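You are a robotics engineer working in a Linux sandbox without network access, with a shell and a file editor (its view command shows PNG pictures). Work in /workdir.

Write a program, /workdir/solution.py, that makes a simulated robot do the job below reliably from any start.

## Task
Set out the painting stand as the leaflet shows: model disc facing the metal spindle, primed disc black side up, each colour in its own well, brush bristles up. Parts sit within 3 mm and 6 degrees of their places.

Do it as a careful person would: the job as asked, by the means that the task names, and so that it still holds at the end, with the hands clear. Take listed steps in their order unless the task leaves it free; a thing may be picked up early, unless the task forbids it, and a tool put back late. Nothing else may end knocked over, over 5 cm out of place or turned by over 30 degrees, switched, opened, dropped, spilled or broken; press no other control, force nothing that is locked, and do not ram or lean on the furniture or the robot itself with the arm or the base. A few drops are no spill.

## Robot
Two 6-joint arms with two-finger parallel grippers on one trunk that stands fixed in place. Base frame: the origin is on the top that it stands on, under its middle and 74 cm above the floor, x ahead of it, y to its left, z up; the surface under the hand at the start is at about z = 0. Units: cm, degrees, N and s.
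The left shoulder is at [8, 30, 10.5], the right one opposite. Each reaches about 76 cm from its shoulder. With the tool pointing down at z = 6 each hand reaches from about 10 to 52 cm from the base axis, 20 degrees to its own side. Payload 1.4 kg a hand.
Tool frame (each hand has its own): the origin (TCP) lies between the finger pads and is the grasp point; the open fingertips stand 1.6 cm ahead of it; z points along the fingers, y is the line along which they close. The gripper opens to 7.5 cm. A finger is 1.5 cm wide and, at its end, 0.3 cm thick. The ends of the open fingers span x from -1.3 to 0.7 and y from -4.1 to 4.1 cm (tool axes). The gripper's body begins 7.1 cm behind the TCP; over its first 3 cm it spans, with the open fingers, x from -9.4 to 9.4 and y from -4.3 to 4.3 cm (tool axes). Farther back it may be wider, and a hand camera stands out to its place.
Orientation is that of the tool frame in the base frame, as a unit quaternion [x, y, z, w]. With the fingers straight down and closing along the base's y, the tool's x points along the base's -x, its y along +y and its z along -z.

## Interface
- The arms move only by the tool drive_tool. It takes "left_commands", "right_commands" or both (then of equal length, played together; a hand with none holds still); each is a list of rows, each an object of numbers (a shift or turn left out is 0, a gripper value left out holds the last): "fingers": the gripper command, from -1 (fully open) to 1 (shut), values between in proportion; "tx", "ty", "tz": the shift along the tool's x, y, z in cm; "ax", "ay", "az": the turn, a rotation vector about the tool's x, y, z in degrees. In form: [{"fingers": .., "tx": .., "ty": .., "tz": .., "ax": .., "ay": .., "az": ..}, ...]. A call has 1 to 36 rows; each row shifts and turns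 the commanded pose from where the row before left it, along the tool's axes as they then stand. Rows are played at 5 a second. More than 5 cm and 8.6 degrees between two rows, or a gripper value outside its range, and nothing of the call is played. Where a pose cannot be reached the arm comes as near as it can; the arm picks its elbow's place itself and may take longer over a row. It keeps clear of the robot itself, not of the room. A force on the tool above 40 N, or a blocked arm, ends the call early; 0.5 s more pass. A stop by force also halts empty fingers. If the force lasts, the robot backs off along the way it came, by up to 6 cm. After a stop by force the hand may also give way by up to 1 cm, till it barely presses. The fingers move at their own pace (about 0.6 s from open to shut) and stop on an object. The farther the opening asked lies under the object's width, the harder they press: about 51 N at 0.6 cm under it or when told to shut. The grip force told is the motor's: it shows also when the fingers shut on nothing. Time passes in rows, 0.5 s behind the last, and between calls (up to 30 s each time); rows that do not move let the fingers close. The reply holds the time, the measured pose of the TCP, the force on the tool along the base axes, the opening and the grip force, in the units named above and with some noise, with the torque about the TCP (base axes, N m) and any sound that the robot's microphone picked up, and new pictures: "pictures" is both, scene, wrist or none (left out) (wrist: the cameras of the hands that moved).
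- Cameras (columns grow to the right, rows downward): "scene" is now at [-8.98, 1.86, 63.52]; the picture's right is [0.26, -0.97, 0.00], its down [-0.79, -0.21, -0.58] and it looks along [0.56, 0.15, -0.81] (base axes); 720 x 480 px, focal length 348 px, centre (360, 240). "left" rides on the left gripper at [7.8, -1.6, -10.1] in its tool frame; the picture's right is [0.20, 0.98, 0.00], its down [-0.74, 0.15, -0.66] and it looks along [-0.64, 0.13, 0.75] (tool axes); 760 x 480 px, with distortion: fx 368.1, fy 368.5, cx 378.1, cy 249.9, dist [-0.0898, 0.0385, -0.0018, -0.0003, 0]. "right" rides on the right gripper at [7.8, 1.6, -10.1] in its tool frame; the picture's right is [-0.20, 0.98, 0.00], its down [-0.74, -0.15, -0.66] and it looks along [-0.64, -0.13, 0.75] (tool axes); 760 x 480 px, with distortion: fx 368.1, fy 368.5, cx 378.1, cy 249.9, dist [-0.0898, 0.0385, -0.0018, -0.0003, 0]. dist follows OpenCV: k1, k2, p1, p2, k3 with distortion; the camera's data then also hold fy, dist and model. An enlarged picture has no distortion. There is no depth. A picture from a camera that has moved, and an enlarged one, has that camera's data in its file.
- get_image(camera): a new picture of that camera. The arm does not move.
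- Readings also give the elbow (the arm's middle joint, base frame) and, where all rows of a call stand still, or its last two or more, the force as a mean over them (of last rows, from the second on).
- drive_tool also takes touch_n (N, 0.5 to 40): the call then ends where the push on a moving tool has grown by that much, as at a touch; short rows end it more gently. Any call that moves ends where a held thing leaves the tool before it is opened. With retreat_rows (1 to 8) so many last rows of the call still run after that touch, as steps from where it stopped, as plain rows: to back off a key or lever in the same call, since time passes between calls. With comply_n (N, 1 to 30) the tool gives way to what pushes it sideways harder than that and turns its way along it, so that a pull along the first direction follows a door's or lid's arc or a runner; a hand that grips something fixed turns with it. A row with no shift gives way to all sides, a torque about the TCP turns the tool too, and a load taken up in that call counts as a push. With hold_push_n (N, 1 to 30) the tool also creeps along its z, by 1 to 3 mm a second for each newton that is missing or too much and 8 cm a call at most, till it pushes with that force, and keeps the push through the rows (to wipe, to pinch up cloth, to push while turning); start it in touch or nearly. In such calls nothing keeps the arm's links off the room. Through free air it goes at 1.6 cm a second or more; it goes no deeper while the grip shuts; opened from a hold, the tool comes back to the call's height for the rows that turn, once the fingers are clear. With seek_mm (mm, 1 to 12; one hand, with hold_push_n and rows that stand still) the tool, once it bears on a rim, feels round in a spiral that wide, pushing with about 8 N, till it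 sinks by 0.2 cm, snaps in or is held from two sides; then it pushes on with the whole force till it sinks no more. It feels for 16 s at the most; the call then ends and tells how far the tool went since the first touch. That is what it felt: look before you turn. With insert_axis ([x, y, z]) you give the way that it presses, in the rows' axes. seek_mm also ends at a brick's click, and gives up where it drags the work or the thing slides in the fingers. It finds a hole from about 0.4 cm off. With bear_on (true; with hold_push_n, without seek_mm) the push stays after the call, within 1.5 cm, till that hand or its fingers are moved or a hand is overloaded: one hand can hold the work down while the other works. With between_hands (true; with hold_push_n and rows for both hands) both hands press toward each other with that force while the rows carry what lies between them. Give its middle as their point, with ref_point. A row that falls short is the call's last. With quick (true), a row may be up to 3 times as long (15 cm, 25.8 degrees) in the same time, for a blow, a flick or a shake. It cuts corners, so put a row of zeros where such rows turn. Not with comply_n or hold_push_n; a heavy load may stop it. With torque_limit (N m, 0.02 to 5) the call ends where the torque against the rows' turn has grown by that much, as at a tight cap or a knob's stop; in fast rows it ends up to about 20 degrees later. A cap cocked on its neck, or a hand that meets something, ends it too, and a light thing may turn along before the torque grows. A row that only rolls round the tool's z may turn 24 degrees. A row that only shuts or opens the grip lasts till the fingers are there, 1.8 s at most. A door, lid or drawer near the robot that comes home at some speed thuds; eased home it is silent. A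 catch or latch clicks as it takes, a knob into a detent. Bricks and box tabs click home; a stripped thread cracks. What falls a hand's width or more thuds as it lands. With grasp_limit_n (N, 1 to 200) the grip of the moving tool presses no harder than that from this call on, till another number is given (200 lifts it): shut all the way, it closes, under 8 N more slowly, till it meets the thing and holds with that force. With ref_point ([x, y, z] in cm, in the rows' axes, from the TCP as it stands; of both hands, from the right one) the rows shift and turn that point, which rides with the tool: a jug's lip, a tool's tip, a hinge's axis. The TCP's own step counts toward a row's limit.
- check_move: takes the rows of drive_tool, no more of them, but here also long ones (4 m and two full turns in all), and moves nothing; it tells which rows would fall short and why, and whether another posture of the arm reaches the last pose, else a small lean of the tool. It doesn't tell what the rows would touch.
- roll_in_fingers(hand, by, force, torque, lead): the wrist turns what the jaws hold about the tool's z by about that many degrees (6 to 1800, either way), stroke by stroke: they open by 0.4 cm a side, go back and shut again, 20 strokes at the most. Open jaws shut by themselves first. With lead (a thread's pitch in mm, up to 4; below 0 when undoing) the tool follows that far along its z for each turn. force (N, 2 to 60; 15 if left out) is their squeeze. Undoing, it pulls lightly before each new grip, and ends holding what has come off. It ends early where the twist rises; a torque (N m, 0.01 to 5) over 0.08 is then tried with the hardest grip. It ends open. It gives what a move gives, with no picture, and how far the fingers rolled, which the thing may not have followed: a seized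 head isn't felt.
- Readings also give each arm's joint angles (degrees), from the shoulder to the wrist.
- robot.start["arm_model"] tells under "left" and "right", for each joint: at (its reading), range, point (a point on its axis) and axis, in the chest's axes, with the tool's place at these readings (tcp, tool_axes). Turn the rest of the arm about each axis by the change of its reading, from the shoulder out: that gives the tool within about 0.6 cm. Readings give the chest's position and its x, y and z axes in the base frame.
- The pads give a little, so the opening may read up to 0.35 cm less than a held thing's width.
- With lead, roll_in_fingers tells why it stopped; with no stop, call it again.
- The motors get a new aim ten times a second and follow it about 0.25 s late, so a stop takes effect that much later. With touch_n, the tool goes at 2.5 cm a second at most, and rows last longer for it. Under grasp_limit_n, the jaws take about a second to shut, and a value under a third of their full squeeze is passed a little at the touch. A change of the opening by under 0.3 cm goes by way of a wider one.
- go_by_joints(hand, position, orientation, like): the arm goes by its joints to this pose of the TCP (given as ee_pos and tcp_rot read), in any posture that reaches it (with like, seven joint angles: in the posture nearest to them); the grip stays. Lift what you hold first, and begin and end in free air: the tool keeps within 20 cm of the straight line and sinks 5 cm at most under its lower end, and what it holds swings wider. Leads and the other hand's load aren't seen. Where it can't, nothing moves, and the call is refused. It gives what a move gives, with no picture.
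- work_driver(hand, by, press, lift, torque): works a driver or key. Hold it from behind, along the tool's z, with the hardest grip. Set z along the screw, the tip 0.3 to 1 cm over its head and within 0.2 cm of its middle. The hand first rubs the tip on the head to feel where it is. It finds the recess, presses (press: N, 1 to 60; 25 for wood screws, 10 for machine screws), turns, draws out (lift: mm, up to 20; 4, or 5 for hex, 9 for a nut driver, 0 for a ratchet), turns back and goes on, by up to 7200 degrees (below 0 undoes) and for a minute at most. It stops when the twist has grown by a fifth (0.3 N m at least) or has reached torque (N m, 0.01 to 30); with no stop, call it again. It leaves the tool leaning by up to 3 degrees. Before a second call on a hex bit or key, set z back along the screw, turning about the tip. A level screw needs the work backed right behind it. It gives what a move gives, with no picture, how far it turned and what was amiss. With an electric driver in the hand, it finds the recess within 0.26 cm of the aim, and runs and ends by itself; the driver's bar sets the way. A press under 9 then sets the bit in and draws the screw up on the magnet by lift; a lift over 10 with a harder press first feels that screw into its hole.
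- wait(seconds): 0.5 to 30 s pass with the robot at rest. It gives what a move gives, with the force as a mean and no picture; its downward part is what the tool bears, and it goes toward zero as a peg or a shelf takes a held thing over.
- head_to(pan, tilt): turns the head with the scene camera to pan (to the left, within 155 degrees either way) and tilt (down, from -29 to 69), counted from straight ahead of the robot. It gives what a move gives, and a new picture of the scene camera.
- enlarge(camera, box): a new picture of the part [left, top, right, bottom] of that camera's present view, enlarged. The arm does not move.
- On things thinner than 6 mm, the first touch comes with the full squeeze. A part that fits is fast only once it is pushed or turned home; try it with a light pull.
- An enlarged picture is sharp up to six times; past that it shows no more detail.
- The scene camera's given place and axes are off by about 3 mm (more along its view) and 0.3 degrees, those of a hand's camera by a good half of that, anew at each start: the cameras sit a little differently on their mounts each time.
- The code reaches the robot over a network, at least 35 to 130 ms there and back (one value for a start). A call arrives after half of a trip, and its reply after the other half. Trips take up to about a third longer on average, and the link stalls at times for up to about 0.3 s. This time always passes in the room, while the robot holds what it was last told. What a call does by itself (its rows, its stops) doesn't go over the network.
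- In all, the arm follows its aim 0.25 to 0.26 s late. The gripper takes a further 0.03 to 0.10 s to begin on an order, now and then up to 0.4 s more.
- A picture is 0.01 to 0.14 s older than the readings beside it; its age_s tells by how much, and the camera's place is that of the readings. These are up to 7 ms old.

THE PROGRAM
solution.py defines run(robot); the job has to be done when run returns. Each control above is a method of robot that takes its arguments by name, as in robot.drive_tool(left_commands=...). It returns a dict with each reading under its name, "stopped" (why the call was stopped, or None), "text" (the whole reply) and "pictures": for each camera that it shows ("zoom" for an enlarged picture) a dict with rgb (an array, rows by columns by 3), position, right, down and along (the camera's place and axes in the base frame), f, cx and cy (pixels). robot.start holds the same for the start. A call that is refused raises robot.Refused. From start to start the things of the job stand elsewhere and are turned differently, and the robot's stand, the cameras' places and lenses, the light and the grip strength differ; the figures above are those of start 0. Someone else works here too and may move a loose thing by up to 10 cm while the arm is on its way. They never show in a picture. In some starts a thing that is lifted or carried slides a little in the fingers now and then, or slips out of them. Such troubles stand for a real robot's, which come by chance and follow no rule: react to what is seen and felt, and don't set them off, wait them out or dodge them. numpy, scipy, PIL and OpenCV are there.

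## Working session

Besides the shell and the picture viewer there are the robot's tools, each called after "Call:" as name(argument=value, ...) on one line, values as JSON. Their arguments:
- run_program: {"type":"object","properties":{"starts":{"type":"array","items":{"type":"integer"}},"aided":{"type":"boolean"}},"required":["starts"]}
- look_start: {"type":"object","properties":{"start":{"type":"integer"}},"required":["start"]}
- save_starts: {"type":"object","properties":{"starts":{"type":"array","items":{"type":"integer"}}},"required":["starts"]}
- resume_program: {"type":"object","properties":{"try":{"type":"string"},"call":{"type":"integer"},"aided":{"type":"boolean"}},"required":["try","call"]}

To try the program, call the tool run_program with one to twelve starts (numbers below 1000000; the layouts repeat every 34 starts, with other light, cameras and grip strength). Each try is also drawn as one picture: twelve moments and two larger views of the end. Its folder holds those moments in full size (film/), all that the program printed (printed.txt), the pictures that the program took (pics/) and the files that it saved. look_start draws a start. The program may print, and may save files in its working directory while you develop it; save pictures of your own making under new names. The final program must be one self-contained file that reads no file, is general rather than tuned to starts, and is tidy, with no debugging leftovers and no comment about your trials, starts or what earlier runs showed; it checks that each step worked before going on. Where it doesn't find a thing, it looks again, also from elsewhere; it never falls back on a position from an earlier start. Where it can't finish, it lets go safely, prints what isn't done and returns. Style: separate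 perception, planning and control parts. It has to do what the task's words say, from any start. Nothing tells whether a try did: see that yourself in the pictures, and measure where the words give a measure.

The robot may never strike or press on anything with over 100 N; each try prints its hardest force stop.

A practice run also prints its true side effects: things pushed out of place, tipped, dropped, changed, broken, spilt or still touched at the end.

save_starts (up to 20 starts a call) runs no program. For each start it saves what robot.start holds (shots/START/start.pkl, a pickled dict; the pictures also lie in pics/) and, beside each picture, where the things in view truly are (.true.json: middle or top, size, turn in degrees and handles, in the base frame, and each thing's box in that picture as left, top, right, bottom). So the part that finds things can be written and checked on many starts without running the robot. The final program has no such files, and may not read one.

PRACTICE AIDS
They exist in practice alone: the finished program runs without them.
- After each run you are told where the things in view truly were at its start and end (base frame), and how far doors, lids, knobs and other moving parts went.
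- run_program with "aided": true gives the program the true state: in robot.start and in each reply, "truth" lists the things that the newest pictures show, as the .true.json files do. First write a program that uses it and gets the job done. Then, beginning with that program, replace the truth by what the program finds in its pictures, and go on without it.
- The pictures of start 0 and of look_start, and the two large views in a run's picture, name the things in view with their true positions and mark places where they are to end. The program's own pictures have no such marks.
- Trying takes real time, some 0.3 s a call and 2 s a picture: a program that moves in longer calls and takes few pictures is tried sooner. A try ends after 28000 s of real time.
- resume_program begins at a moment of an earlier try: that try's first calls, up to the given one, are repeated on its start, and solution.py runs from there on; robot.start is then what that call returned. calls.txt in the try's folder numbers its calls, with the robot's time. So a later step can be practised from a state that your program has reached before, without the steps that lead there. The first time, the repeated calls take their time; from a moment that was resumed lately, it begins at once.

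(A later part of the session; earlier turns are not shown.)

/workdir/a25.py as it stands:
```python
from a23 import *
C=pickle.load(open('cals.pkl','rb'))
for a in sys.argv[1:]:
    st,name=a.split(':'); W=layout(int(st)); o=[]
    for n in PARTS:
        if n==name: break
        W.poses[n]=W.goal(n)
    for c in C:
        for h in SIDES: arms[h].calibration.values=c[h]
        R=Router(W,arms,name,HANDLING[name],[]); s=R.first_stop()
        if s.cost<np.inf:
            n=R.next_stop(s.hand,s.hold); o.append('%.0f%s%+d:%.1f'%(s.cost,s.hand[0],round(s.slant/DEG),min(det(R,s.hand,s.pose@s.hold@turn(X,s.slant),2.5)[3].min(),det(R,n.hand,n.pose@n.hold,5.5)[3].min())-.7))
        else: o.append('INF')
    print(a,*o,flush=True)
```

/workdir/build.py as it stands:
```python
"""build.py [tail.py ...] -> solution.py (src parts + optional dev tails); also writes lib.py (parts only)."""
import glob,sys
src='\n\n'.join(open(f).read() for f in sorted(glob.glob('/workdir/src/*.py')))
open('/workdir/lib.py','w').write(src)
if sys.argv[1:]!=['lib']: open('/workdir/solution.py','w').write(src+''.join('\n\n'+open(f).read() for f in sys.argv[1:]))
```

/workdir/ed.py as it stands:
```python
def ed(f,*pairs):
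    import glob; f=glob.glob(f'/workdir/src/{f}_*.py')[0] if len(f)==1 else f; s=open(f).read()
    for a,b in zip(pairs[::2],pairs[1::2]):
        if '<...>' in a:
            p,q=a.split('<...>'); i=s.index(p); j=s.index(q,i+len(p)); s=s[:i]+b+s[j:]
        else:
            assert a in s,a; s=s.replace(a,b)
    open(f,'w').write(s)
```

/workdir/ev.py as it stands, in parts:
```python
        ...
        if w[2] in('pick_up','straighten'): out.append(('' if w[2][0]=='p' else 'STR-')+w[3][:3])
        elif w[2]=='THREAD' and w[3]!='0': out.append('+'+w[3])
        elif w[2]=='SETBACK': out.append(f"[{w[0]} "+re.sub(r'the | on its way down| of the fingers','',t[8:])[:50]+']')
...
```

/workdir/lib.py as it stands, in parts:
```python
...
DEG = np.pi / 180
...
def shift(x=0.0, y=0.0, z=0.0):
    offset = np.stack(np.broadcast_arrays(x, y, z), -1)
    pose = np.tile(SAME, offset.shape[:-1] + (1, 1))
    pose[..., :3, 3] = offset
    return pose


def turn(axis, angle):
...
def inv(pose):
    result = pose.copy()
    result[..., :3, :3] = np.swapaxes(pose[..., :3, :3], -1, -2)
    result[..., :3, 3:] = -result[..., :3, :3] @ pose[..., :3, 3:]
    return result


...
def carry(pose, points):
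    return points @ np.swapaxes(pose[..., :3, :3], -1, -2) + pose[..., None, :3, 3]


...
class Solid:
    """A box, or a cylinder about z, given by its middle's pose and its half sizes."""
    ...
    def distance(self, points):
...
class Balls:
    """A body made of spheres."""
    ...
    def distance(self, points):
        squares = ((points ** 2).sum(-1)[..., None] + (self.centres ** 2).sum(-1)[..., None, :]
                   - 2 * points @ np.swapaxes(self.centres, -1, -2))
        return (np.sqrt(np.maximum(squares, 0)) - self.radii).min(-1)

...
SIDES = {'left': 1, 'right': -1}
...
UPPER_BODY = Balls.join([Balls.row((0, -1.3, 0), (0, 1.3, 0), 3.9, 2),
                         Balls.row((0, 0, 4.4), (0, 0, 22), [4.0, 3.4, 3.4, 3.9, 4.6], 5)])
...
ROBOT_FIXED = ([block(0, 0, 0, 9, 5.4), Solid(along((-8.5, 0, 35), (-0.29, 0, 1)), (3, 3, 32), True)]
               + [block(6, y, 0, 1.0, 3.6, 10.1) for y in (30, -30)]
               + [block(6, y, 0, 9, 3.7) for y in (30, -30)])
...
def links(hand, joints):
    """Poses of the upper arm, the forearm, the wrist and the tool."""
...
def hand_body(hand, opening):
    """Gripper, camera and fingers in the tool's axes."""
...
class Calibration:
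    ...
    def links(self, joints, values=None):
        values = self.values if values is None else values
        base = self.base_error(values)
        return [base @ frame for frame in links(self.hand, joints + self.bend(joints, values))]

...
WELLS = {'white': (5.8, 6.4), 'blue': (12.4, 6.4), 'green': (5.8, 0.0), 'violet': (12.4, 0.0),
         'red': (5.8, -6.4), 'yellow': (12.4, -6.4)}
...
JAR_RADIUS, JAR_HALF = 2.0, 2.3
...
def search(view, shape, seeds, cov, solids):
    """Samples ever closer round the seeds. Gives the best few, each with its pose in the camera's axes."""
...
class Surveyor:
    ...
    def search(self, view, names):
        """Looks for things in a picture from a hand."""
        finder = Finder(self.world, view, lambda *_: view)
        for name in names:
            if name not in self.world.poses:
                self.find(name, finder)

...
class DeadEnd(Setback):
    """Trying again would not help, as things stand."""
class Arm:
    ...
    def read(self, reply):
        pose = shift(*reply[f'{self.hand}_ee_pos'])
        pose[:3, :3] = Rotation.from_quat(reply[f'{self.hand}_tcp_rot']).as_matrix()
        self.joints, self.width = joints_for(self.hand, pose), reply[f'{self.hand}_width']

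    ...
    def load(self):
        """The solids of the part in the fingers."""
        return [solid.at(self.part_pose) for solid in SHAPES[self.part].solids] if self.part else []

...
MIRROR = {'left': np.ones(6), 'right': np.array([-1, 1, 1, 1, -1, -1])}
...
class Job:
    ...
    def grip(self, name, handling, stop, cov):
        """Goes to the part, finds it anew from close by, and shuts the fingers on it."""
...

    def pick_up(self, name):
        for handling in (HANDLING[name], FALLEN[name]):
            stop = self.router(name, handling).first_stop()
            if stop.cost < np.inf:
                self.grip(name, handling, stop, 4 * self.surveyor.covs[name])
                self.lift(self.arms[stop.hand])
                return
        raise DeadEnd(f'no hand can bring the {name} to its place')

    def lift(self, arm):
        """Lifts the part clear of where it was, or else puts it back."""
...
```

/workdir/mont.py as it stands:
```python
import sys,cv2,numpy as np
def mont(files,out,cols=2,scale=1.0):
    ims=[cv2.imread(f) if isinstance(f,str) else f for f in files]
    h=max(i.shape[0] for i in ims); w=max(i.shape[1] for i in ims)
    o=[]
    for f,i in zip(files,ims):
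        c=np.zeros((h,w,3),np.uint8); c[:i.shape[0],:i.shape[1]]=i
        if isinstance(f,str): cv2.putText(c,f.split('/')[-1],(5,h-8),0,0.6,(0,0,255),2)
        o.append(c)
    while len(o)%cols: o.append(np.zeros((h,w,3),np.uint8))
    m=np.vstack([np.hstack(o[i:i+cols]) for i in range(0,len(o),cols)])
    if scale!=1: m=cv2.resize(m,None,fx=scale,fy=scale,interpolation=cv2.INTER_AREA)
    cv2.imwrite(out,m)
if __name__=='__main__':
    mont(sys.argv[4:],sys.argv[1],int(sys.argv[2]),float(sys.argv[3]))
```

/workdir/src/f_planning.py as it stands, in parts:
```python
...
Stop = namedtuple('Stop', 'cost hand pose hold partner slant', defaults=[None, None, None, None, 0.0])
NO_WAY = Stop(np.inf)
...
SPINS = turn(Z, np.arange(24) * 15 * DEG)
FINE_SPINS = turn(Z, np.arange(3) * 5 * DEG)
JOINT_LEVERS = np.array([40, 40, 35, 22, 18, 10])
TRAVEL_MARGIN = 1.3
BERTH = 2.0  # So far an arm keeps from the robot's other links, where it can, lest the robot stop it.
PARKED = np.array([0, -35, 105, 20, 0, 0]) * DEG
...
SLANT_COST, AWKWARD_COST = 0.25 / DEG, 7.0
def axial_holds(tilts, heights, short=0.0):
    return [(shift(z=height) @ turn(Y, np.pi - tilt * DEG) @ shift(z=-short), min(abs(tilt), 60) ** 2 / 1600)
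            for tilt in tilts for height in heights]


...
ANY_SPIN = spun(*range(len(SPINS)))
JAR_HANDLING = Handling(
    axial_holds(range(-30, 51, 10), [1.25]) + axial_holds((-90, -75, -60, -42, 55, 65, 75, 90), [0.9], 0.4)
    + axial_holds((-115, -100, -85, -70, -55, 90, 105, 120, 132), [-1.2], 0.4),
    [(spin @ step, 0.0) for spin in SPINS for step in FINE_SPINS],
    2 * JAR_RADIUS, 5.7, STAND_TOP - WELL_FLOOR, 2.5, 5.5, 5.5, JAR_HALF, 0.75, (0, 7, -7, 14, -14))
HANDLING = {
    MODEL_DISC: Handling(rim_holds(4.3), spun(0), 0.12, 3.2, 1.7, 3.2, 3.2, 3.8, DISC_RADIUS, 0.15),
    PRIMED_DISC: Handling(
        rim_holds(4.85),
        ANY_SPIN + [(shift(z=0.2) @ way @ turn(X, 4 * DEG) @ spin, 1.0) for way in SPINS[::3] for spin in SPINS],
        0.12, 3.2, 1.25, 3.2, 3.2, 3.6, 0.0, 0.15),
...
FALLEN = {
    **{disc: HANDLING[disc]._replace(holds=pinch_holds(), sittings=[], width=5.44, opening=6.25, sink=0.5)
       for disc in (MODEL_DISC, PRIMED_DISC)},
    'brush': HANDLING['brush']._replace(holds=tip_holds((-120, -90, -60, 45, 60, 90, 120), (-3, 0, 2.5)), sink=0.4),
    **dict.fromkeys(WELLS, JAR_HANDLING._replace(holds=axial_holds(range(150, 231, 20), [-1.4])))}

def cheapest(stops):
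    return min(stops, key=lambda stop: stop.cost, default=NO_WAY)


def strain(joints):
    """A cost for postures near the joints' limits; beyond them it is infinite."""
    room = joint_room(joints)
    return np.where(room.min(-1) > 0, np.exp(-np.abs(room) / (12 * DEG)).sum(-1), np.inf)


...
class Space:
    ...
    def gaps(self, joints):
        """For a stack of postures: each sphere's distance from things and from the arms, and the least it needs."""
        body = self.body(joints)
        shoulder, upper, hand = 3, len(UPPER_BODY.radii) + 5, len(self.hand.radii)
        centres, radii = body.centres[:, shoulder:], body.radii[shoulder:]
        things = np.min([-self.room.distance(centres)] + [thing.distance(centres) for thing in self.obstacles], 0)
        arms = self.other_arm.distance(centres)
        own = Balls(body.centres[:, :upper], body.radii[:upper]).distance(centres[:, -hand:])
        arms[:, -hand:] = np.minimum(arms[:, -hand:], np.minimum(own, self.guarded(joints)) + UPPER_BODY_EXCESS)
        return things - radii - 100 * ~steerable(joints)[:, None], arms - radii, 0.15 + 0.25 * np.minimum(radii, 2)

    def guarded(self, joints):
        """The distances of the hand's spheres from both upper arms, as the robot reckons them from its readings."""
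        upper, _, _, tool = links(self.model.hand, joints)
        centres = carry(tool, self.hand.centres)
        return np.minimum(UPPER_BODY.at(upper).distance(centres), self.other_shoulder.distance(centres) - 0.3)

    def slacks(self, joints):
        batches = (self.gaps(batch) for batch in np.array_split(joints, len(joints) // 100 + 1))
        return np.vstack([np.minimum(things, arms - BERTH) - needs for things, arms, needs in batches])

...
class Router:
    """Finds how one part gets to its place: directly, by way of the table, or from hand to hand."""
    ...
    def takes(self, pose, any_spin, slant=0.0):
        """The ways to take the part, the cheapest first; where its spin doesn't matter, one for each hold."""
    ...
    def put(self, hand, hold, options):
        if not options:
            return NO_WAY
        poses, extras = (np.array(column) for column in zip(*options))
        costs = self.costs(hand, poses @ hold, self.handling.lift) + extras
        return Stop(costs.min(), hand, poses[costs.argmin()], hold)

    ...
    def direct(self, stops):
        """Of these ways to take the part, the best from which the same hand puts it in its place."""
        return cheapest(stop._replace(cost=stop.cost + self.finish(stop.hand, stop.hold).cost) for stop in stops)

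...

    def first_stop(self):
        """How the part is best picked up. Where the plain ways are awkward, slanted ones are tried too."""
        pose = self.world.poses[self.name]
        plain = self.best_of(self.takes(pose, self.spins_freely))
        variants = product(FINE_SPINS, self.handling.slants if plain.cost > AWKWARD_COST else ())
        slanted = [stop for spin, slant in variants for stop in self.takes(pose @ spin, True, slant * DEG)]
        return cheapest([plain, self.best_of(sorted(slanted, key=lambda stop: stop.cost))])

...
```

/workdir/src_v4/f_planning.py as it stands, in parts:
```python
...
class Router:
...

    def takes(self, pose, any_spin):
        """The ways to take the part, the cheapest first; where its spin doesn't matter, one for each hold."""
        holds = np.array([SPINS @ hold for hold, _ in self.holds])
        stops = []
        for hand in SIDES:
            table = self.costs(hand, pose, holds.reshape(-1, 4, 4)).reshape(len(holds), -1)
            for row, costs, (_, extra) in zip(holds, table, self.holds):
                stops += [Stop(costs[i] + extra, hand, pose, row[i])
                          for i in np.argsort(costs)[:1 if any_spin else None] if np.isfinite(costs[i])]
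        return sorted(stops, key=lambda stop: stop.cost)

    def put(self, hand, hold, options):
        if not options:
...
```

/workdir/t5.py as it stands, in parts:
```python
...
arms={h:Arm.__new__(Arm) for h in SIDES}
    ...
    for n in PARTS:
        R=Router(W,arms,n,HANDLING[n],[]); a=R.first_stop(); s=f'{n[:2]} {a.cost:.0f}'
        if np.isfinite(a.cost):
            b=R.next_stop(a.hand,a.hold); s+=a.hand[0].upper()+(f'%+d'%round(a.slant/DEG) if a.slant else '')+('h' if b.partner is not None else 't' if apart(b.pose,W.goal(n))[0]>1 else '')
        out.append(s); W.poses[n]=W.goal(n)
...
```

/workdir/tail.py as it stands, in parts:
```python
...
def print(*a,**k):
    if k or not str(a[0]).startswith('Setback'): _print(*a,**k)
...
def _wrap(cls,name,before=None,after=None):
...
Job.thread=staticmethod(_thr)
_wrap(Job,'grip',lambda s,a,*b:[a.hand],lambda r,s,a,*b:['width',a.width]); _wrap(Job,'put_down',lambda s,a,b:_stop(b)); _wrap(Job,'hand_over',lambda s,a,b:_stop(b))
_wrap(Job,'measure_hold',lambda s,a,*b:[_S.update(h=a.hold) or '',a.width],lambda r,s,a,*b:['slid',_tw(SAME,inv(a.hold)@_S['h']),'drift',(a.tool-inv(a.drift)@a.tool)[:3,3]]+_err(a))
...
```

```bash
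cd /workdir; export OMP_NUM_THREADS=1; cat > a28.py <<'EOF'
from dev import *
import re,collections
from scipy.optimize import least_squares
O=pickle.load(open('runs/018_start54/probe.pkl','rb')); D=[]
for h,op,qs,r in O:
    m=re.search(r'fall short: row (\d+)',r)
    if m and 'meet' in r.split(';')[0] and int(m[1])>7: k=int(m[1])-1; D.append((op,(qs[k]+qs[k-1])/2*MIRROR[h]))
Q=np.array([q for o,q in D]); fr=links('left',Q); HB=[hand_body('left',o) for o,q in D]; rad=HB[0].radii
C=carry(inv(fr[0])@fr[3],np.array([h.centres for h in HB])); CS=carry(turn(Y,Q[:,1]),C)
d=UPPER_BODY.distance(C)-rad; k=d.argmin(1)
for i,n in collections.Counter(k).most_common(12): print(i,n,HB[0].centres[i],'gap %.2f +- %.2f'%(d[k==i,i].mean(),d[k==i,i].std()),'where',CS[k==i,i].mean(0),CS[k==i,i].std(0))
grp=np.zeros(len(rad),int); grp[20]=1; grp[19]=1; grp[-16:]=2;
def cyl(p,P): return Solid(turn(X,np.pi/2),(p[0],p[0],p[1]),True).distance(P)
def box(p,P): return Solid(shift(p[0],0,p[1]),p[2:5]).distance(P)
M={'cyl':(lambda p:cyl(p,C),[4,4]),'boxU':(lambda p:box(p,C),[0,5,3.7,4,9]),'boxS':(lambda p:box(p,CS),[0,0,3.7,4,3.7]),
'cyl+boxU':(lambda p:np.minimum(cyl(p,C),box(p[2:],C)),[4,4,0,10,3.3,3.3,9]),
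'boxS+boxU':(lambda p:np.minimum(box(p,CS),box(p[5:],C)),[0,-2,3.,4,3.7,0,6,3.3,3.3,9]),
'cyl+boxU+boxS':(lambda p:np.minimum(np.minimum(cyl(p,C),box(p[2:],C)),box(p[7:],CS)),[4,4,0,10,3.3,3.3,9,0,-4,3.,4,3.7])}
for n,(f,p0) in M.items():
    def res(p): return np.r_[(f(p[2:])-rad-np.r_[0,p[:2]][grp]).min(1),.1*(p-np.r_[0,0,p0])]
    s=least_squares(res,np.r_[0,0,p0],loss='soft_l1',f_scale=.2); print(n,s.x,np.percentile(s.fun[:len(Q)],[2,10,50,90,98]))
EOF
python3 a28.py
```

```text
20 358 [  8.4  -1.7 -11. ] gap 0.03 +- 0.39 where [ 2.62 -0.22  7.17] [1.8  3.65 1.44]
80 144 [-0.4   4.25 -6.  ] gap 0.41 +- 0.41 where [5.48 1.43 0.22] [0.62 1.44 0.89]
72 123 [-0.35  4.   -4.2 ] gap 0.37 +- 0.43 where [ 5.04  2.05 -0.56] [0.72 1.51 0.89]
76 71 [-0.35 -4.   -4.2 ] gap 0.61 +- 0.20 where [ 5.5  -1.05 -0.43] [0.25 1.23 0.85]
64 70 [-0.2   3.75 -2.8 ] gap 0.42 +- 0.38 where [ 4.83  1.86 -0.83] [0.72 1.51 0.73]
84 55 [-0.4  -4.25 -6.  ] gap 0.77 +- 0.30 where [ 5.94 -0.67  0.22] [0.41 1.07 0.78]
68 40 [-0.2  -3.75 -2.8 ] gap 0.51 +- 0.21 where [ 5.12 -1.53 -0.75] [0.31 1.17 0.62]
56 22 [-0.05  3.5  -1.7 ] gap 0.32 +- 0.37 where [ 4.38  2.19 -1.21] [0.69 1.46 0.46]
60 6 [-0.05 -3.5  -1.7 ] gap 0.61 +- 0.16 where [ 5.02 -1.51 -0.9 ] [0.18 0.67 0.23]
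14 3 [ 0.   3.1 -7.9] gap 0.36 +- 0.28 where [ 5.44 -0.21  0.58] [0.35 1.27 0.53]
52 2 [ 0.05 -3.35 -0.8 ] gap 0.81 +- 0.04 where [ 4.73 -0.56 -2.1 ] [0.07 1.36 0.26]
48 2 [ 0.05  3.35 -0.8 ] gap 0.42 +- 0.05 where [ 4.1   2.87 -1.94] [0.17 0.26 0.26]
cyl [ 2.29 -0.03  4.65  1.47] [-1.12 -0.47  0.    0.57  1.19]
boxU [-0.43 -0.11 -0.11  5.04  3.59  2.63  8.96] [-0.75 -0.48  0.    0.44  0.96]
boxS [ 3.79  4.26 -1.64  1.89  2.06 -0.18  2.46] [-0.86 -0.48 -0.01  0.47  0.87]
cyl+boxU [ 1.73  0.09  4.48  1.77 -0.95 10.    2.35  0.83  9.  ] [-0.67 -0.36  0.01  0.4   0.8 ]
boxS+boxU [-0.7   0.05  0.11  0.53  3.11  1.55  6.02  0.24  6.11  3.54  2.69  8.89] [-0.77 -0.5   0.01  0.39  0.99]
cyl+boxU+boxS [ 1.85  0.12  4.47  1.45 -1.   10.    2.3   0.63  9.   -0.16 -3.08  2.84  3.32  3.82] [-0.6  -0.31  0.01  0.33  0.72]
```

```bash
cd /workdir; export OMP_NUM_THREADS=1; cat > a29.py <<'EOF'
exec(open('a28.py').read().split("d=UPPER_BODY")[0])
def A(p): return Balls([(0,-p[0],0),(0,p[0],0),(0,0,4.4),(0,0,8.8),(0,0,13.2)],[p[1],p[1],p[2],p[3],3.4]).distance(C)
def B(p): return Balls([(p[4],-p[0]+p[6],p[5]),(p[4],p[0]+p[6],p[5]),(p[7],p[8],p[9]),(p[10],p[11],p[12]),(0,0,13.2)],[p[1],p[1],p[2],p[3],3.4]).distance(C)
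for f,p0 in ((A,[1.3,3.9,4,3.4]),(B,[1.3,3.9,4,3.4,0,0,0,0,0,4.4,0,0,8.8])):
    s=least_squares(lambda p:np.r_[(f(p)-rad).min(1),.5*(p-p0)],p0,loss='soft_l1',f_scale=.2); print(s.x,np.percentile(s.fun[:len(Q)],[2,10,50,90,98]))
    H=np.array([h for h,op,qs,r in O if int(re.search(r'fall short: row (\d+)',r)[1])>7]); k=(f(s.x)-rad).argmin(1)
    for h in SIDES: print(h,[(int(i),'%.2f+-%.2f'%(s.fun[:len(Q)][(H==h)&(k==i)].mean(),s.fun[:len(Q)][(H==h)&(k==i)].std())) for i in (20,80,72,64,84,76,68)])
EOF
python3 a29.py 2>&1 | tail
```

```text
[-0.    4.63  4.09  3.15] [-0.62 -0.3   0.    0.32  0.64]
left [(20, '0.01+-0.36'), (80, '-0.05+-0.19'), (72, '-0.02+-0.14'), (64, '0.05+-0.19'), (84, '0.13+-0.11'), (76, '0.05+-0.12'), (68, '0.04+-0.17')]
right [(20, '0.04+-0.35'), (80, '-0.11+-0.16'), (72, '-0.05+-0.14'), (64, '0.01+-0.21'), (84, '0.09+-0.16'), (76, '0.03+-0.20'), (68, '0.05+-0.16')]
[ 0.    4.62  4.24  3.18 -0.11 -0.38 -0.19 -0.21  0.59  4.59  0.01  0.13  8.88] [-0.39 -0.23  0.01  0.2   0.37]
left [(20, '0.01+-0.24'), (80, '-0.05+-0.17'), (72, '0.03+-0.11'), (64, '0.09+-0.18'), (84, '0.08+-0.11'), (76, '0.02+-0.11'), (68, '-0.03+-0.11')]
right [(20, '-0.01+-0.19'), (80, '-0.13+-0.14'), (72, '-0.00+-0.13'), (64, '0.04+-0.19'), (84, '0.04+-0.18'), (76, '-0.04+-0.11'), (68, '-0.03+-0.12')]
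```

```bash
cd /workdir
cat > e1.py <<'EOF'
from ed import ed
ed('b',"UPPER_BODY = <...>ROBOT_FIXED",'''UPPER_BODY = Balls.row((0, 0, 0), (0, 0, 22), [4.65, 4.1, 3.4, 3.4, 3.9, 4.6], 6)
UPPER_BODY_EXCESS = 0.5  # The spheres stand out from the true link by at least this much.
''')
ed('f',"BERTH = 2.0","BERTH = 1.4",
"shoulder, upper, hand = 3,","shoulder, upper, hand = 2,",
"self.other_shoulder.distance(centres) - 0.3)","self.other_shoulder.distance(centres))",
"    [(spin @ step, 0.0) for spin in SPINS for step in FINE_SPINS],\n    2 * JAR_RADIUS,","    [(spin, 0.0) for spin in FINE_SPINS],\n    2 * JAR_RADIUS,",
"FINE_SPINS = turn(Z, np.arange(3) * 5 * DEG)","FINE_SPINS = turn(Z, np.arange(72) * 5 * DEG)",
", 0.75, (0, 7, -7, 14, -14))",", 0.75)",
"# its weight in N; the slants<...>ANY_SPIN",'''# its weight in N; how far the fingertips go on to touch the table; and the spins and slants to try.
Handling = namedtuple('Handling', 'holds sittings width opening depth rise lift back_off foot weight sink spins slants',
                      defaults=[0.0, SPINS, [0.0]])
''',
"\n\ndef cheapest",'''# How a jar is taken where there is little room.
CRAMPED = JAR_HANDLING._replace(
    holds=[(hold, cost + 1.5) for hold, cost in axial_holds(range(-35, 61, 5), [1.25, 2.3])],
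    opening=5.0, spins=FINE_SPINS, slants=np.array([0, 7, -7, 14, -14]) * DEG)


def cheapest''',
'''    def takes(self<...>    def put(self''','''    def takes(self, pose, any_spin):
        """The ways to take the part, the cheapest first; where its spin doesn't matter, few for each hold."""
        holds, stops = np.array([self.handling.spins @ hold for hold, _ in self.holds]), []
        for hand, slant in product(SIDES, self.handling.slants):
            tools = (pose @ holds @ turn(X, slant)).reshape(-1, 4, 4)
            table = np.concatenate([self.costs(hand, batch, self.handling.rise) for batch in batches(tools, 700)])
            for row, costs, (_, extra) in zip(holds, table.reshape(len(holds), -1), self.holds):
                stops += [Stop(costs[i] + extra + SLANT_COST * abs(slant), hand, pose, row[i], slant=slant)
                          for i in np.argsort(costs)[:1 if any_spin else None] if np.isfinite(costs[i])]
        return sorted(stops, key=lambda stop: stop.cost)

''',
"        batches = (self.gaps(batch) for batch in np.array_split(joints, len(joints) // 100 + 1))\n        return np.vstack([np.minimum(things, arms - BERTH) - needs for things, arms, needs in batches])",
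"        gaps = map(self.gaps, batches(joints, 100))\n        return np.vstack([np.minimum(things, arms - BERTH) - needs for things, arms, needs in gaps])",
"def strain(","def batches(stack, size):\n    return np.array_split(stack, len(stack) // size + 1)\n\n\ndef strain(",
'''    def first_stop(self):<...>        best = self.direct(stops)''','''    def first_stop(self):
        """How the part is best picked up."""
        stops = self.takes(self.world.poses[self.name], self.spins_freely)
''')
ed('h',"    def pick_up(self, name):<...>    def lift(",'''    def pick_up(self, name):
        stop, handling = plan_pick_up(self.world, self.arms, name, self.avoid)
        if stop.cost == np.inf:
            raise DeadEnd(f'no hand can bring the {name} to its place')
        self.grip(name, handling, stop, 4 * self.surveyor.covs[name])
        self.lift(self.arms[stop.hand])

''')
open('src/f_planning.py','a').write('''

def plan_pick_up(world, arms, name, avoid):
    """The first stop for a part, and its handling. Each handling is tried if the best cost so far is that high."""
    best, chosen = NO_WAY, None
    for handling, cost in ((HANDLING[name], 0), (CRAMPED, AWKWARD_COST), (FALLEN[name], np.inf)):
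        if best.cost >= cost and (name in WELLS or handling is not CRAMPED):
            stop = Router(world, arms, name, handling, avoid).first_stop()
            if stop.cost < best.cost:
                best, chosen = stop, handling
    return best, chosen
''')
for f in ('t5.py','a23.py','a25.py'):
    s=open(f).read()
    s=s.replace("R=Router(W,arms,n,HANDLING[n],[]); a=R.first_stop();","a,hd=plan_pick_up(W,arms,n,[]); R=hd and Router(W,arms,n,hd,[]);").replace("s+=a.hand[0].upper()+","s+='c'*(hd is CRAMPED)+a.hand[0].upper()+")
    s=s.replace("R=Router(W,arms,name,HANDLING[name],[]); s=R.first_stop()","s,hd=plan_pick_up(W,arms,name,[]); R=hd and Router(W,arms,name,hd,[])")
    open(f,'w').write(s)
EOF
python3 e1.py; grep -n "best = self.direct" -B4 -A3 src/f_planning.py; python3 build.py lib; export OMP_NUM_THREADS=1
time (python3 a25.py 20:yellow 28:red &  python3 a25.py 26:red 30:red; wait) 2>&1 | tail
```

```text
342-
343-    def first_stop(self):
344-        """How the part is best picked up."""
345-        stops = self.takes(self.world.poses[self.name], self.spins_freely)
346:        best = self.direct(stops)
347-        for rank, stop in enumerate(stops[:60]):
348-            if rank < 8 or best.cost > ASKEW_COST:
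349-                onward = self.next_stop(stop.hand, stop.hold, best.cost - stop.cost)
26:red 5l+0:1.1 6l+0:1.1 4l+0:1.1 5l+0:1.1 5l+0:1.1 10l+7:0.8 8l+7:1.0 12l+7:0.6 25l-14:-0.2 5l+0:1.1 9l+7:0.9 10l+7:0.8 5l+0:1.1 5l+0:1.1 17l+7:0.2 11l+7:0.7 5l+0:1.1 5l+0:1.1 6l+0:1.0 23l-7:-0.1 6l+0:1.0 5l+0:1.2
30:red 6l+0:1.1 9l+7:1.1 7l+0:0.8 6l+0:1.0 5l+0:1.2 13l+7:0.8 11l+7:0.7 14l+7:0.7 28l-14:-0.4 6l+0:1.0 13l+7:0.7 14l+7:0.6 7l+0:0.9 4l+0:1.1 20l+7:-0.1 16l+7:0.5 7l+7:1.2 6l+0:1.0 10l+7:0.8 26l-7:-0.4 5l+0:1.1 5l+0:1.1
20:yellow 6r+0:1.3 11r+0:0.3 6r+0:1.5 6r+0:1.3 6r+0:1.1 6r+0:1.4 6r+0:1.1 6r+0:1.2 18r+0:-0.2 8r+0:0.6 12r+0:0.3 6r+0:1.4 14r+0:0.1 6r+0:1.3 6r+0:1.3 6r+0:1.6 6r+0:0.8 6r+0:1.5 16r+0:0.0 14r+0:0.1 14r+0:0.2 6r+0:1.3
28:red 5l+0:1.0 6l+7:1.2 5l+0:1.0 5l+0:1.0 6l+0:0.9 8l-14:1.3 6l+7:1.0 9l-14:1.1 15r-14:0.4 4l+0:1.1 8l-14:1.2 8l+7:0.9 6l+0:0.9 6l+0:0.9 8r-7:1.1 8l-14:1.3 6l+7:1.1 5l+0:1.0 6l+7:1.1 10r-14:0.9 4l+0:1.2 4l+0:1.2
real	7m57.221s
user	9m43.789s
sys	0m37.958s
```

```bash
cd /workdir; python3 - <<'EOF'
from ed import ed
ed('tail.py',"_wrap(Job,'grip',lambda s,a,*b:[a.hand],lambda r,s,a,*b:['width',a.width])","_wrap(Job,'grip',lambda s,n,h,st,*b:[st.hand,'CRAMPED'*(h is CRAMPED),'FALLEN'*(h is FALLEN[n]),round(st.slant/DEG)],lambda r,s,n,h,st,*b:['width',s.arms[st.hand].width])")
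ed('ev.py',"        elif w[2]=='THREAD'","        elif w[2]=='grip' and ('CRAMPED' in t or 'FALLEN' in t): out.append(w[4][:4]+w[5])\n        elif w[2]=='THREAD'")
EOF
python3 build.py tail.py; python3 -c "import ast;ast.parse(open('solution.py').read())"
```

```text
(no output)
```

Call:
run_program(starts=[130,162,185,187,189,192,195,188,190,200], aided=true)

```text
start 130: the program ran to its end; ended at 603 s after 347 calls; force stops 0; side effects: none; picture: runs/019_start130/film.png
truly, at the start (base frame, cm): painting stand middle [32.7, 25.8, 4.9], turned -91.0 degrees; model flower disc middle [35.5, 51.5, 7.0], turned -90.0 degrees; primed black disc middle [28.6, 51.5, 7.0], turned -90.0 degrees; white paint jar middle [37.0, -8.0, 3.2], turned -50.0 degrees; blue paint jar middle [11.3, 6.9, 2.3], turned 102.0 degrees; green paint jar middle [31.7, -21.5, 2.3], turned 112.0 degrees; violet paint jar middle [17.7, -20.1, 2.3], turned 108.0 degrees; red paint jar middle [16.1, 28.5, 2.3], turned 8.0 degrees; yellow paint jar middle [39.0, -15.5, 3.2], turned 67.0 degrees; blue flat brush middle [40.4, -2.9, 9.9], turned -90.0 degrees; painting stand leaflet middle [60.1, 20.0, 13.3], turned -94.0 degrees; twin disc holder middle [31.8, 51.5, 1.6], turned -90.0 degrees; paint jar board middle [32.6, -6.5, 1.8], turned -90.0 degrees; brush box middle [27.0, -52.3, 1.0], turned 1.0 degrees; red tub middle [24.6, -59.7, 1.8], turned -87.0 degrees
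truly, at the end (base frame, cm): painting stand middle [32.7, 25.8, 4.9], turned -91.0 degrees; model flower disc middle [40.3, 33.9, 6.9], turned -91.0 degrees; primed black disc middle [30.1, 33.6, 8.6], turned -76.0 degrees; white paint jar middle [39.1, 19.9, 3.7], turned -10.0 degrees; blue paint jar middle [38.9, 13.2, 3.7], turned -9.0 degrees; green paint jar middle [32.7, 20.0, 3.7], turned 126.0 degrees; violet paint jar middle [32.6, 13.4, 3.7], turned 147.0 degrees; red paint jar middle [26.2, 20.0, 3.7], turned -125.0 degrees; yellow paint jar middle [26.1, 13.6, 3.7], turned 96.0 degrees; blue flat brush middle [37.2, 25.3, 9.4], turned -90.0 degrees; painting stand leaflet middle [60.1, 20.0, 13.3], turned -94.0 degrees; twin disc holder middle [31.8, 51.5, 1.6], turned -90.0 degrees
The stand is set out.

start 162: the program ran to its end; ended at 602 s after 372 calls; force stops 0; side effects: none; picture: runs/019_start162/film.png
truly, at the start (base frame, cm): painting stand middle [32.1, 23.0, 4.9], turned -90.0 degrees; model flower disc middle [35.4, 52.6, 7.0], turned -94.0 degrees; primed black disc middle [28.4, 53.0, 7.0], turned -94.0 degrees; white paint jar middle [61.9, -6.0, 2.3], turned -33.0 degrees; blue paint jar middle [33.8, -0.7, 3.2], turned -170.0 degrees; green paint jar middle [26.6, 1.8, 3.2], turned 33.0 degrees; violet paint jar middle [12.3, -10.7, 2.3], turned -150.0 degrees; red paint jar middle [16.4, 29.1, 2.3], turned -125.0 degrees; yellow paint jar middle [22.4, -13.1, 3.2], turned 176.0 degrees; blue flat brush middle [40.4, -2.9, 9.9], turned -90.0 degrees; painting stand leaflet middle [57.7, 31.8, 13.3], turned -87.0 degrees; twin disc holder middle [31.7, 52.8, 1.6], turned -94.0 degrees; paint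 jar board middle [32.6, -6.5, 1.8], turned -90.0 degrees; brush box middle [27.0, -52.3, 1.0], turned 1.0 degrees
truly, at the end (base frame, cm): painting stand middle [32.1, 23.0, 4.9], turned -90.0 degrees; model flower disc middle [39.5, 31.5, 6.9], turned -90.0 degrees; primed black disc middle [29.3, 30.8, 8.6], turned -90.0 degrees; white paint jar middle [38.5, 17.2, 3.7], turned 6.0 degrees; blue paint jar middle [38.5, 10.6, 3.7], turned -180.0 degrees; green paint jar middle [32.1, 17.2, 3.7], turned 82.0 degrees; violet paint jar middle [32.0, 10.7, 3.7], turned -70.0 degrees; red paint jar middle [25.7, 17.2, 3.7], turned 145.0 degrees; yellow paint jar middle [25.7, 10.6, 3.7], turned -150.0 degrees; blue flat brush middle [36.6, 22.5, 9.4], turned -90.0 degrees; painting stand leaflet middle [57.7, 31.8, 13.3], turned -87.0 degrees
The stand is set out.

start 185: the program ran to its end; ended at 616 s after 393 calls; force stops 0; side effects: none; picture: runs/019_start185/film.png
truly, at the start (base frame, cm): painting stand middle [27.3, 9.0, 4.9], turned -90.0 degrees; model flower disc middle [30.4, 38.9, 7.0], turned -86.0 degrees; primed black disc middle [23.4, 38.4, 7.0], turned -86.0 degrees; white paint jar middle [20.7, -22.4, 3.2], turned -60.0 degrees; blue paint jar middle [22.0, -36.4, 2.3], turned 81.0 degrees; green paint jar middle [32.9, -28.7, 3.2], turned -92.0 degrees; violet paint jar middle [30.1, -39.0, 2.3], turned 21.0 degrees; red paint jar middle [12.4, -8.3, 2.3], turned -53.0 degrees; yellow paint jar middle [11.8, -20.4, 2.3], turned 94.0 degrees; blue flat brush middle [35.4, -17.9, 9.9], turned -90.0 degrees; painting stand leaflet middle [51.0, 16.5, 13.3], turned -88.0 degrees; paint jar board middle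 [27.6, -21.5, 1.8], turned -90.0 degrees; twin disc holder middle [26.6, 38.6, 1.6], turned -86.0 degrees; brush box middle [22.0, -67.3, 1.0], turned 1.0 degrees
truly, at the end (base frame, cm): painting stand middle [27.3, 9.0, 4.9], turned -90.0 degrees; model flower disc middle [34.7, 17.4, 6.9], turned -90.0 degrees; primed black disc middle [24.5, 16.8, 8.6], turned -46.0 degrees; white paint jar middle [33.7, 3.2, 3.7], turned -94.0 degrees; blue paint jar middle [33.7, -3.3, 3.7], turned -174.0 degrees; green paint jar middle [27.2, 3.2, 3.7], turned -52.0 degrees; violet paint jar middle [27.2, -3.5, 3.7], turned 66.0 degrees; red paint jar middle [20.8, 3.2, 3.7], turned 62.0 degrees; yellow paint jar middle [20.9, -3.4, 3.7], turned 49.0 degrees; blue flat brush middle [31.8, 8.5, 9.4], turned -96.0 degrees; painting stand leaflet middle [51.0, 16.5, 13.3], turned -88.0 degrees; twin disc holder middle [26.6, 38.6, 1.6], turned -86.0 degrees; paint jar board middle [27.6, -21.5, 1.8], turned -90.0 degrees
The stand is set out.

start 187: the program ran to its end; ended at 513 s after 313 calls; force stops 0; side effects: none; picture: runs/019_start187/film.png
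truly, at the start (base frame, cm): painting stand middle [32.1, 15.7, 4.9], turned -90.0 degrees; model flower disc middle [34.7, 43.3, 7.0], turned -72.0 degrees; primed black disc middle [28.1, 41.2, 7.0], turned -72.0 degrees; white paint jar middle [32.4, -32.9, 2.3], turned -135.0 degrees; blue paint jar middle [24.0, -10.0, 3.2], turned 22.0 degrees; green paint jar middle [28.2, -16.7, 3.2], turned -84.0 degrees; violet paint jar middle [50.0, -9.8, 2.3], turned -166.0 degrees; red paint jar middle [18.0, 4.1, 2.3], turned -117.0 degrees; yellow paint jar middle [15.9, -12.6, 2.3], turned 124.0 degrees; blue flat brush middle [40.4, -12.9, 9.9], turned -90.0 degrees; twin disc holder middle [31.1, 42.2, 1.6], turned -72.0 degrees; paint jar board middle [32.6, -16.5, 1.8], turned -90.0 degrees; painting stand leaflet middle [57.6, 19.2, 13.3], turned -82.0 degrees; brush box middle [27.0, -62.3, 1.0], turned 1.0 degrees; red tub middle [24.6, -69.7, 1.8], turned -87.0 degrees
truly, at the end (base frame, cm): painting stand middle [32.1, 15.7, 4.9], turned -90.0 degrees; model flower disc middle [39.4, 24.2, 6.9], turned -90.0 degrees; primed black disc middle [29.2, 23.5, 8.6], turned -37.0 degrees; white paint jar middle [38.5, 10.0, 3.7], turned -108.0 degrees; blue paint jar middle [38.6, 3.4, 3.7], turned 57.0 degrees; green paint jar middle [32.1, 10.0, 3.7], turned -58.0 degrees; violet paint jar middle [32.2, 3.3, 3.7], turned -141.0 degrees; red paint jar middle [25.7, 10.0, 3.7], turned 28.0 degrees; yellow paint jar middle [25.7, 3.3, 3.7], turned 175.0 degrees; blue flat brush middle [36.6, 15.4, 9.4], turned -97.0 degrees; painting stand leaflet middle [57.6, 19.2, 13.3], turned -82.0 degrees; twin disc holder middle [31.1, 42.2, 1.6], turned -72.0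 degrees; paint jar board middle [32.6, -16.5, 1.8], turned -90.0 degrees
The stand is set out.

start 189: the program ran to its end; ended at 470 s after 272 calls; force stops 0; side effects: none; picture: runs/019_start189/film.png
truly, at the start (base frame, cm): painting stand middle [24.2, -14.0, 4.9], turned -88.0 degrees; model flower disc middle [34.6, 13.6, 7.0], turned -85.0 degrees; primed black disc middle [27.7, 13.0, 7.0], turned -85.0 degrees; white paint jar middle [50.5, -42.8, 2.3], turned 9.0 degrees; blue paint jar middle [27.5, -61.8, 2.3], turned -84.0 degrees; green paint jar middle [32.4, -42.9, 3.2], turned 10.0 degrees; violet paint jar middle [37.7, -56.2, 3.2], turned 55.0 degrees; red paint jar middle [17.2, -36.0, 2.3], turned -152.0 degrees; yellow paint jar middle [18.5, -60.1, 2.3], turned -139.0 degrees; blue flat brush middle [40.4, -42.9, 9.9], turned -90.0 degrees; twin disc holder middle [30.9, 13.2, 1.6], turned -85.0 degrees; paint jar board middle [32.6, -46.5, 1.8], turned -90.0 degrees; brush box middle [27.0, -92.3, 1.0], turned 1.0 degrees; red tub middle [24.6, -99.7, 1.8], turned -87.0 degrees
truly, at the end (base frame, cm): painting stand middle [24.2, -14.0, 4.9], turned -88.0 degrees; model flower disc middle [31.4, -5.4, 6.9], turned -89.0 degrees; primed black disc middle [21.2, -6.3, 8.6], turned -28.0 degrees; white paint jar middle [30.8, -19.5, 3.7], turned 61.0 degrees; blue paint jar middle [31.0, -26.1, 3.7], turned -37.0 degrees; green paint jar middle [24.3, -19.7, 3.7], turned 147.0 degrees; violet paint jar middle [24.6, -26.4, 3.7], turned 81.0 degrees; red paint jar middle [18.0, -20.0, 3.7], turned -70.0 degrees; yellow paint jar middle [18.1, -26.6, 3.7], turned -152.0 degrees; blue flat brush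 middle [28.6, -14.1, 9.4], turned 93.0 degrees; painting stand leaflet middle [56.1, -12.7, 13.3], turned -91.0 degrees; twin disc holder middle [30.9, 13.2, 1.6], turned -85.0 degrees; paint jar board middle [32.6, -46.5, 1.8], turned -90.0 degrees
The stand is set out.

start 192: the program ran to its end; ended at 499 s after 294 calls; force stops 0; side effects: none; picture: runs/019_start192/film.png
truly, at the start (base frame, cm): painting stand middle [32.1, 25.2, 4.9], turned -82.0 degrees; model flower disc middle [34.2, 51.5, 7.0], turned -93.0 degrees; primed black disc middle [27.2, 51.9, 7.0], turned -93.0 degrees; white paint jar middle [45.0, -13.0, 2.7], turned 139.0 degrees; blue paint jar middle [7.9, -11.0, 2.3], turned 137.0 degrees; green paint jar middle [33.2, -21.9, 2.3], turned -80.0 degrees; violet paint jar middle [32.0, -6.3, 3.2], turned 149.0 degrees; red paint jar middle [24.8, 3.3, 3.2], turned 58.0 degrees; yellow paint jar middle [15.1, -15.1, 2.3], turned -27.0 degrees; blue flat brush middle [40.4, -2.9, 9.9], turned -90.0 degrees; painting stand leaflet middle [59.9, 21.4, 13.3], turned -88.0 degrees; twin disc holder middle [30.5, 51.7, 1.6], turned -93.0 degrees; paint jar board middle [32.6, -6.5, 1.8], turned -90.0 degrees; brush box middle [27.0, -52.3, 1.0], turned 1.0 degrees
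truly, at the end (base frame, cm): painting stand middle [32.1, 25.2, 4.9], turned -82.0 degrees; model flower disc middle [38.2, 34.4, 6.9], turned -82.0 degrees; primed black disc middle [28.3, 32.5, 8.6], turned -48.0 degrees; white paint jar middle [39.3, 20.4, 3.7], turned -175.0 degrees; blue paint jar middle [40.3, 13.8, 3.7], turned -145.0 degrees; green paint jar middle [33.0, 19.5, 3.7], turned -82.0 degrees; violet paint jar middle [34.0, 12.9, 3.7], turned -173.0 degrees; red paint jar middle [26.7, 18.6, 3.7], turned 101.0 degrees; yellow paint jar middle [27.7, 12.0, 3.7], turned 31.0 degrees; blue flat brush middle [36.7, 25.5, 9.4], turned -81.0 degrees; painting stand leaflet middle [59.9, 21.4, 13.3], turned -88.0 degrees
The stand is set out.

start 195: the program ran to its end; ended at 602 s after 346 calls; force stops 0; side effects: none; picture: runs/019_start195/film.png
truly, at the start (base frame, cm): painting stand middle [27.1, -17.3, 4.9], turned 91.0 degrees; model flower disc middle [33.9, 12.8, 7.0], turned -101.0 degrees; primed black disc middle [27.1, 14.1, 7.0], turned -101.0 degrees; white paint jar middle [24.3, -39.1, 3.2], turned 112.0 degrees; blue paint jar middle [39.4, -53.2, 3.2], turned 70.0 degrees; green paint jar middle [9.7, -54.4, 2.3], turned 136.0 degrees; violet paint jar middle [39.4, -38.6, 3.2], turned 110.0 degrees; red paint jar middle [49.2, -51.2, 2.3], turned -34.0 degrees; yellow paint jar middle [35.9, -64.8, 2.3], turned -51.0 degrees; blue flat brush middle [40.4, -42.9, 9.9], turned -90.0 degrees; twin disc holder middle [30.3, 13.5, 1.6], turned -101.0 degrees; paint jar board middle [32.6, -46.5, 1.8], turned -90.0 degrees; brush box middle [27.0, -92.3, 1.0], turned 1.0 degrees; painting stand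 leaflet middle [57.0, -3.8, 13.3], turned -73.0 degrees; red tub middle [24.6, -99.7, 1.8], turned -87.0 degrees
truly, at the end (base frame, cm): painting stand middle [27.1, -17.3, 4.9], turned 91.0 degrees; model flower disc middle [19.7, -25.6, 6.9], turned 91.0 degrees; primed black disc middle [30.0, -25.0, 8.6], turned -30.0 degrees; white paint jar middle [20.7, -11.6, 3.7], turned -113.0 degrees; blue paint jar middle [20.6, -4.9, 3.7], turned 176.0 degrees; green paint jar middle [26.9, -11.5, 3.7], turned -179.0 degrees; violet paint jar middle [26.9, -4.9, 3.7], turned 56.0 degrees; red paint jar middle [33.3, -11.4, 3.7], turned 2.0 degrees; yellow paint jar middle [33.4, -4.9, 3.7], turned 35.0 degrees; blue flat brush middle [22.6, -17.0, 9.4], turned -86.0 degrees; twin disc holder middle [30.3, 13.5, 1.6], turned -101.0 degrees; paint jar board middle [32.6, -46.5, 1.8], turned -90.0 degrees
The stand is set out.

start 188: the program ran to its end; ended at 666 s after 401 calls; force stops 0; side effects: none; picture: runs/019_start188/film.png
truly, at the start (base frame, cm): painting stand middle [25.6, 13.4, 4.9], turned -85.0 degrees; model flower disc middle [34.4, 44.5, 7.0], turned -84.0 degrees; primed black disc middle [27.5, 43.7, 7.0], turned -84.0 degrees; white paint jar middle [17.6, -15.3, 2.0], turned -90.0 degrees; blue paint jar middle [39.9, -28.8, 2.8], turned -29.0 degrees; green paint jar middle [40.2, -37.9, 2.3], turned 153.0 degrees; violet paint jar middle [12.9, -23.8, 2.3], turned -164.0 degrees; red paint jar middle [40.9, -3.6, 2.3], turned -69.0 degrees; yellow paint jar middle [40.6, -21.0, 3.2], turned 15.0 degrees; blue flat brush middle [40.4, -12.9, 9.9], turned -90.0 degrees; paint jar board middle [32.6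, -16.5, 1.8], turned -90.0 degrees; painting stand leaflet middle [57.5, 21.3, 13.3], turned -96.0 degrees; twin disc holder middle [30.7, 44.0, 1.6], turned -84.0 degrees; brush box middle [27.0, -62.3, 1.0], turned 1.0 degrees; red tub middle [24.6, -69.7, 1.8], turned -87.0 degrees
truly, at the end (base frame, cm): painting stand middle [25.6, 13.4, 4.9], turned -85.0 degrees; model flower disc middle [32.3, 22.4, 6.9], turned -85.0 degrees; primed black disc middle [22.2, 21.0, 8.6], turned -56.0 degrees; white paint jar middle [32.5, 8.2, 3.7], turned 55.0 degrees; blue paint jar middle [33.1, 1.7, 3.7], turned 99.0 degrees; green paint jar middle [26.1, 7.6, 3.7], turned -148.0 degrees; violet paint jar middle [26.6, 1.1, 3.7], turned 15.0 degrees; red paint jar middle [19.8, 7.2, 3.7], turned -44.0 degrees; yellow paint jar middle [20.4, 0.6, 3.7], turned 34.0 degrees; blue flat brush middle [30.1, 13.5, 9.4], turned -85.0 degrees; painting stand leaflet middle [57.5, 21.3, 13.3], turned -96.0 degrees; twin disc holder middle [30.7, 44.0, 1.6], turned -84.0 degrees; paint jar board middle [32.6, -16.5, 1.8], turned -90.0 degrees
The stand is set out.

start 190: the program ran to its end; ended at 623 s after 367 calls; force stops 0; side effects: none; picture: runs/019_start190/film.png
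truly, at the start (base frame, cm): painting stand middle [22.3, -16.0, 4.9], turned -90.0 degrees; model flower disc middle [24.3, 9.4, 7.0], turned -94.0 degrees; primed black disc middle [17.3, 9.9, 7.0], turned -94.0 degrees; white paint jar middle [15.9, -64.6, 2.3], turned -38.0 degrees; blue paint jar middle [47.9, -40.6, 2.3], turned -30.0 degrees; green paint jar middle [-0.8, -42.8, 2.3], turned -83.0 degrees; violet paint jar middle [18.3, -46.5, 3.2], turned -34.0 degrees; red paint jar middle [0.2, -52.1, 2.3], turned 144.0 degrees; yellow paint jar middle [1.4, -9.7, 2.3], turned 85.0 degrees; blue flat brush middle [30.4, -42.9, 9.9], turned -90.0 degrees; paint jar board middle [22.6, -46.5, 1.8], turned -90.0 degrees; twin disc holder middle [20.6, 9.6, 1.6], turned -94.0 degrees; painting stand leaflet middle [47.5, -8.8, 13.3], turned -96.0 degrees; brush box middle [17.0, -92.3, 1.0], turned 1.0 degrees
truly, at the end (base frame, cm): painting stand middle [22.3, -16.0, 4.9], turned -90.0 degrees; model flower disc middle [29.7, -7.7, 6.9], turned -90.0 degrees; primed black disc middle [19.6, -8.2, 8.6], turned -15.0 degrees; white paint jar middle [28.7, -21.7, 3.7], turned 57.0 degrees; blue paint jar middle [28.7, -28.4, 3.7], turned -180.0 degrees; green paint jar middle [22.3, -21.8, 3.7], turned 2.0 degrees; violet paint jar middle [22.3, -28.3, 3.7], turned 10.0 degrees; red paint jar middle [15.9, -21.7, 3.7], turned -146.0 degrees; yellow paint jar middle [15.9, -28.4, 3.7], turned -161.0 degrees; blue flat brush middle [26.8, -16.3, 9.4], turned 90.0 degrees; painting stand leaflet middle [47.5, -8.8, 13.3], turned -96.0 degrees
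The stand is set out.

start 200: the program ran to its end; ended at 566 s after 347 calls; force stops 0; side effects: none; picture: runs/019_start200/film.png
truly, at the start (base frame, cm): painting stand middle [32.6, 17.4, 4.9], turned -91.0 degrees; model flower disc middle [34.9, 44.7, 7.0], turned -80.0 degrees; primed black disc middle [28.0, 43.5, 7.0], turned -80.0 degrees; white paint jar middle [41.0, -14.9, 3.2], turned -150.0 degrees; blue paint jar middle [39.7, -24.0, 2.7], turned -49.0 degrees; green paint jar middle [11.1, 0.6, 2.3], turned -98.0 degrees; violet paint jar middle [15.3, -22.1, 2.3], turned 138.0 degrees; red paint jar middle [15.8, 27.7, 2.3], turned 100.0 degrees; yellow paint jar middle [53.1, -10.1, 2.3], turned -118.0 degrees; blue flat brush middle [40.4, -7.9, 9.9], turned -90.0 degrees; painting stand leaflet middle [58.6, 24.1, 13.3], turned -100.0 degrees; twin disc holder middle [31.2, 44.0, 1.6], turned -80.0 degrees; paint jar board middle [32.6, -11.5, 1.8], turned -90.0 degrees; brush box middle [27.0, -57.3, 1.0], turned 1.0 degrees
truly, at the end (base frame, cm): painting stand middle [32.6, 17.4, 4.9], turned -91.0 degrees; model flower disc middle [40.1, 25.5, 6.9], turned -91.0 degrees; primed black disc middle [30.1, 25.3, 8.6], turned -47.0 degrees; white paint jar middle [38.9, 11.5, 3.7], turned -170.0 degrees; blue paint jar middle [38.8, 5.0, 3.7], turned 49.0 degrees; green paint jar middle [32.5, 11.6, 3.7], turned 101.0 degrees; violet paint jar middle [32.4, 5.1, 3.7], turned -108.0 degrees; red paint jar middle [26.1, 11.7, 3.7], turned 16.0 degrees; yellow paint jar middle [26.0, 5.2, 3.7], turned -119.0 degrees; blue flat brush middle [37.1, 17.0, 9.4], turned -91.0 degrees; painting stand leaflet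 middle [58.6, 24.1, 13.3], turned -100.0 degrees; twin disc holder middle [31.2, 44.0, 1.6], turned -80.0 degrees
The stand is set out.
```

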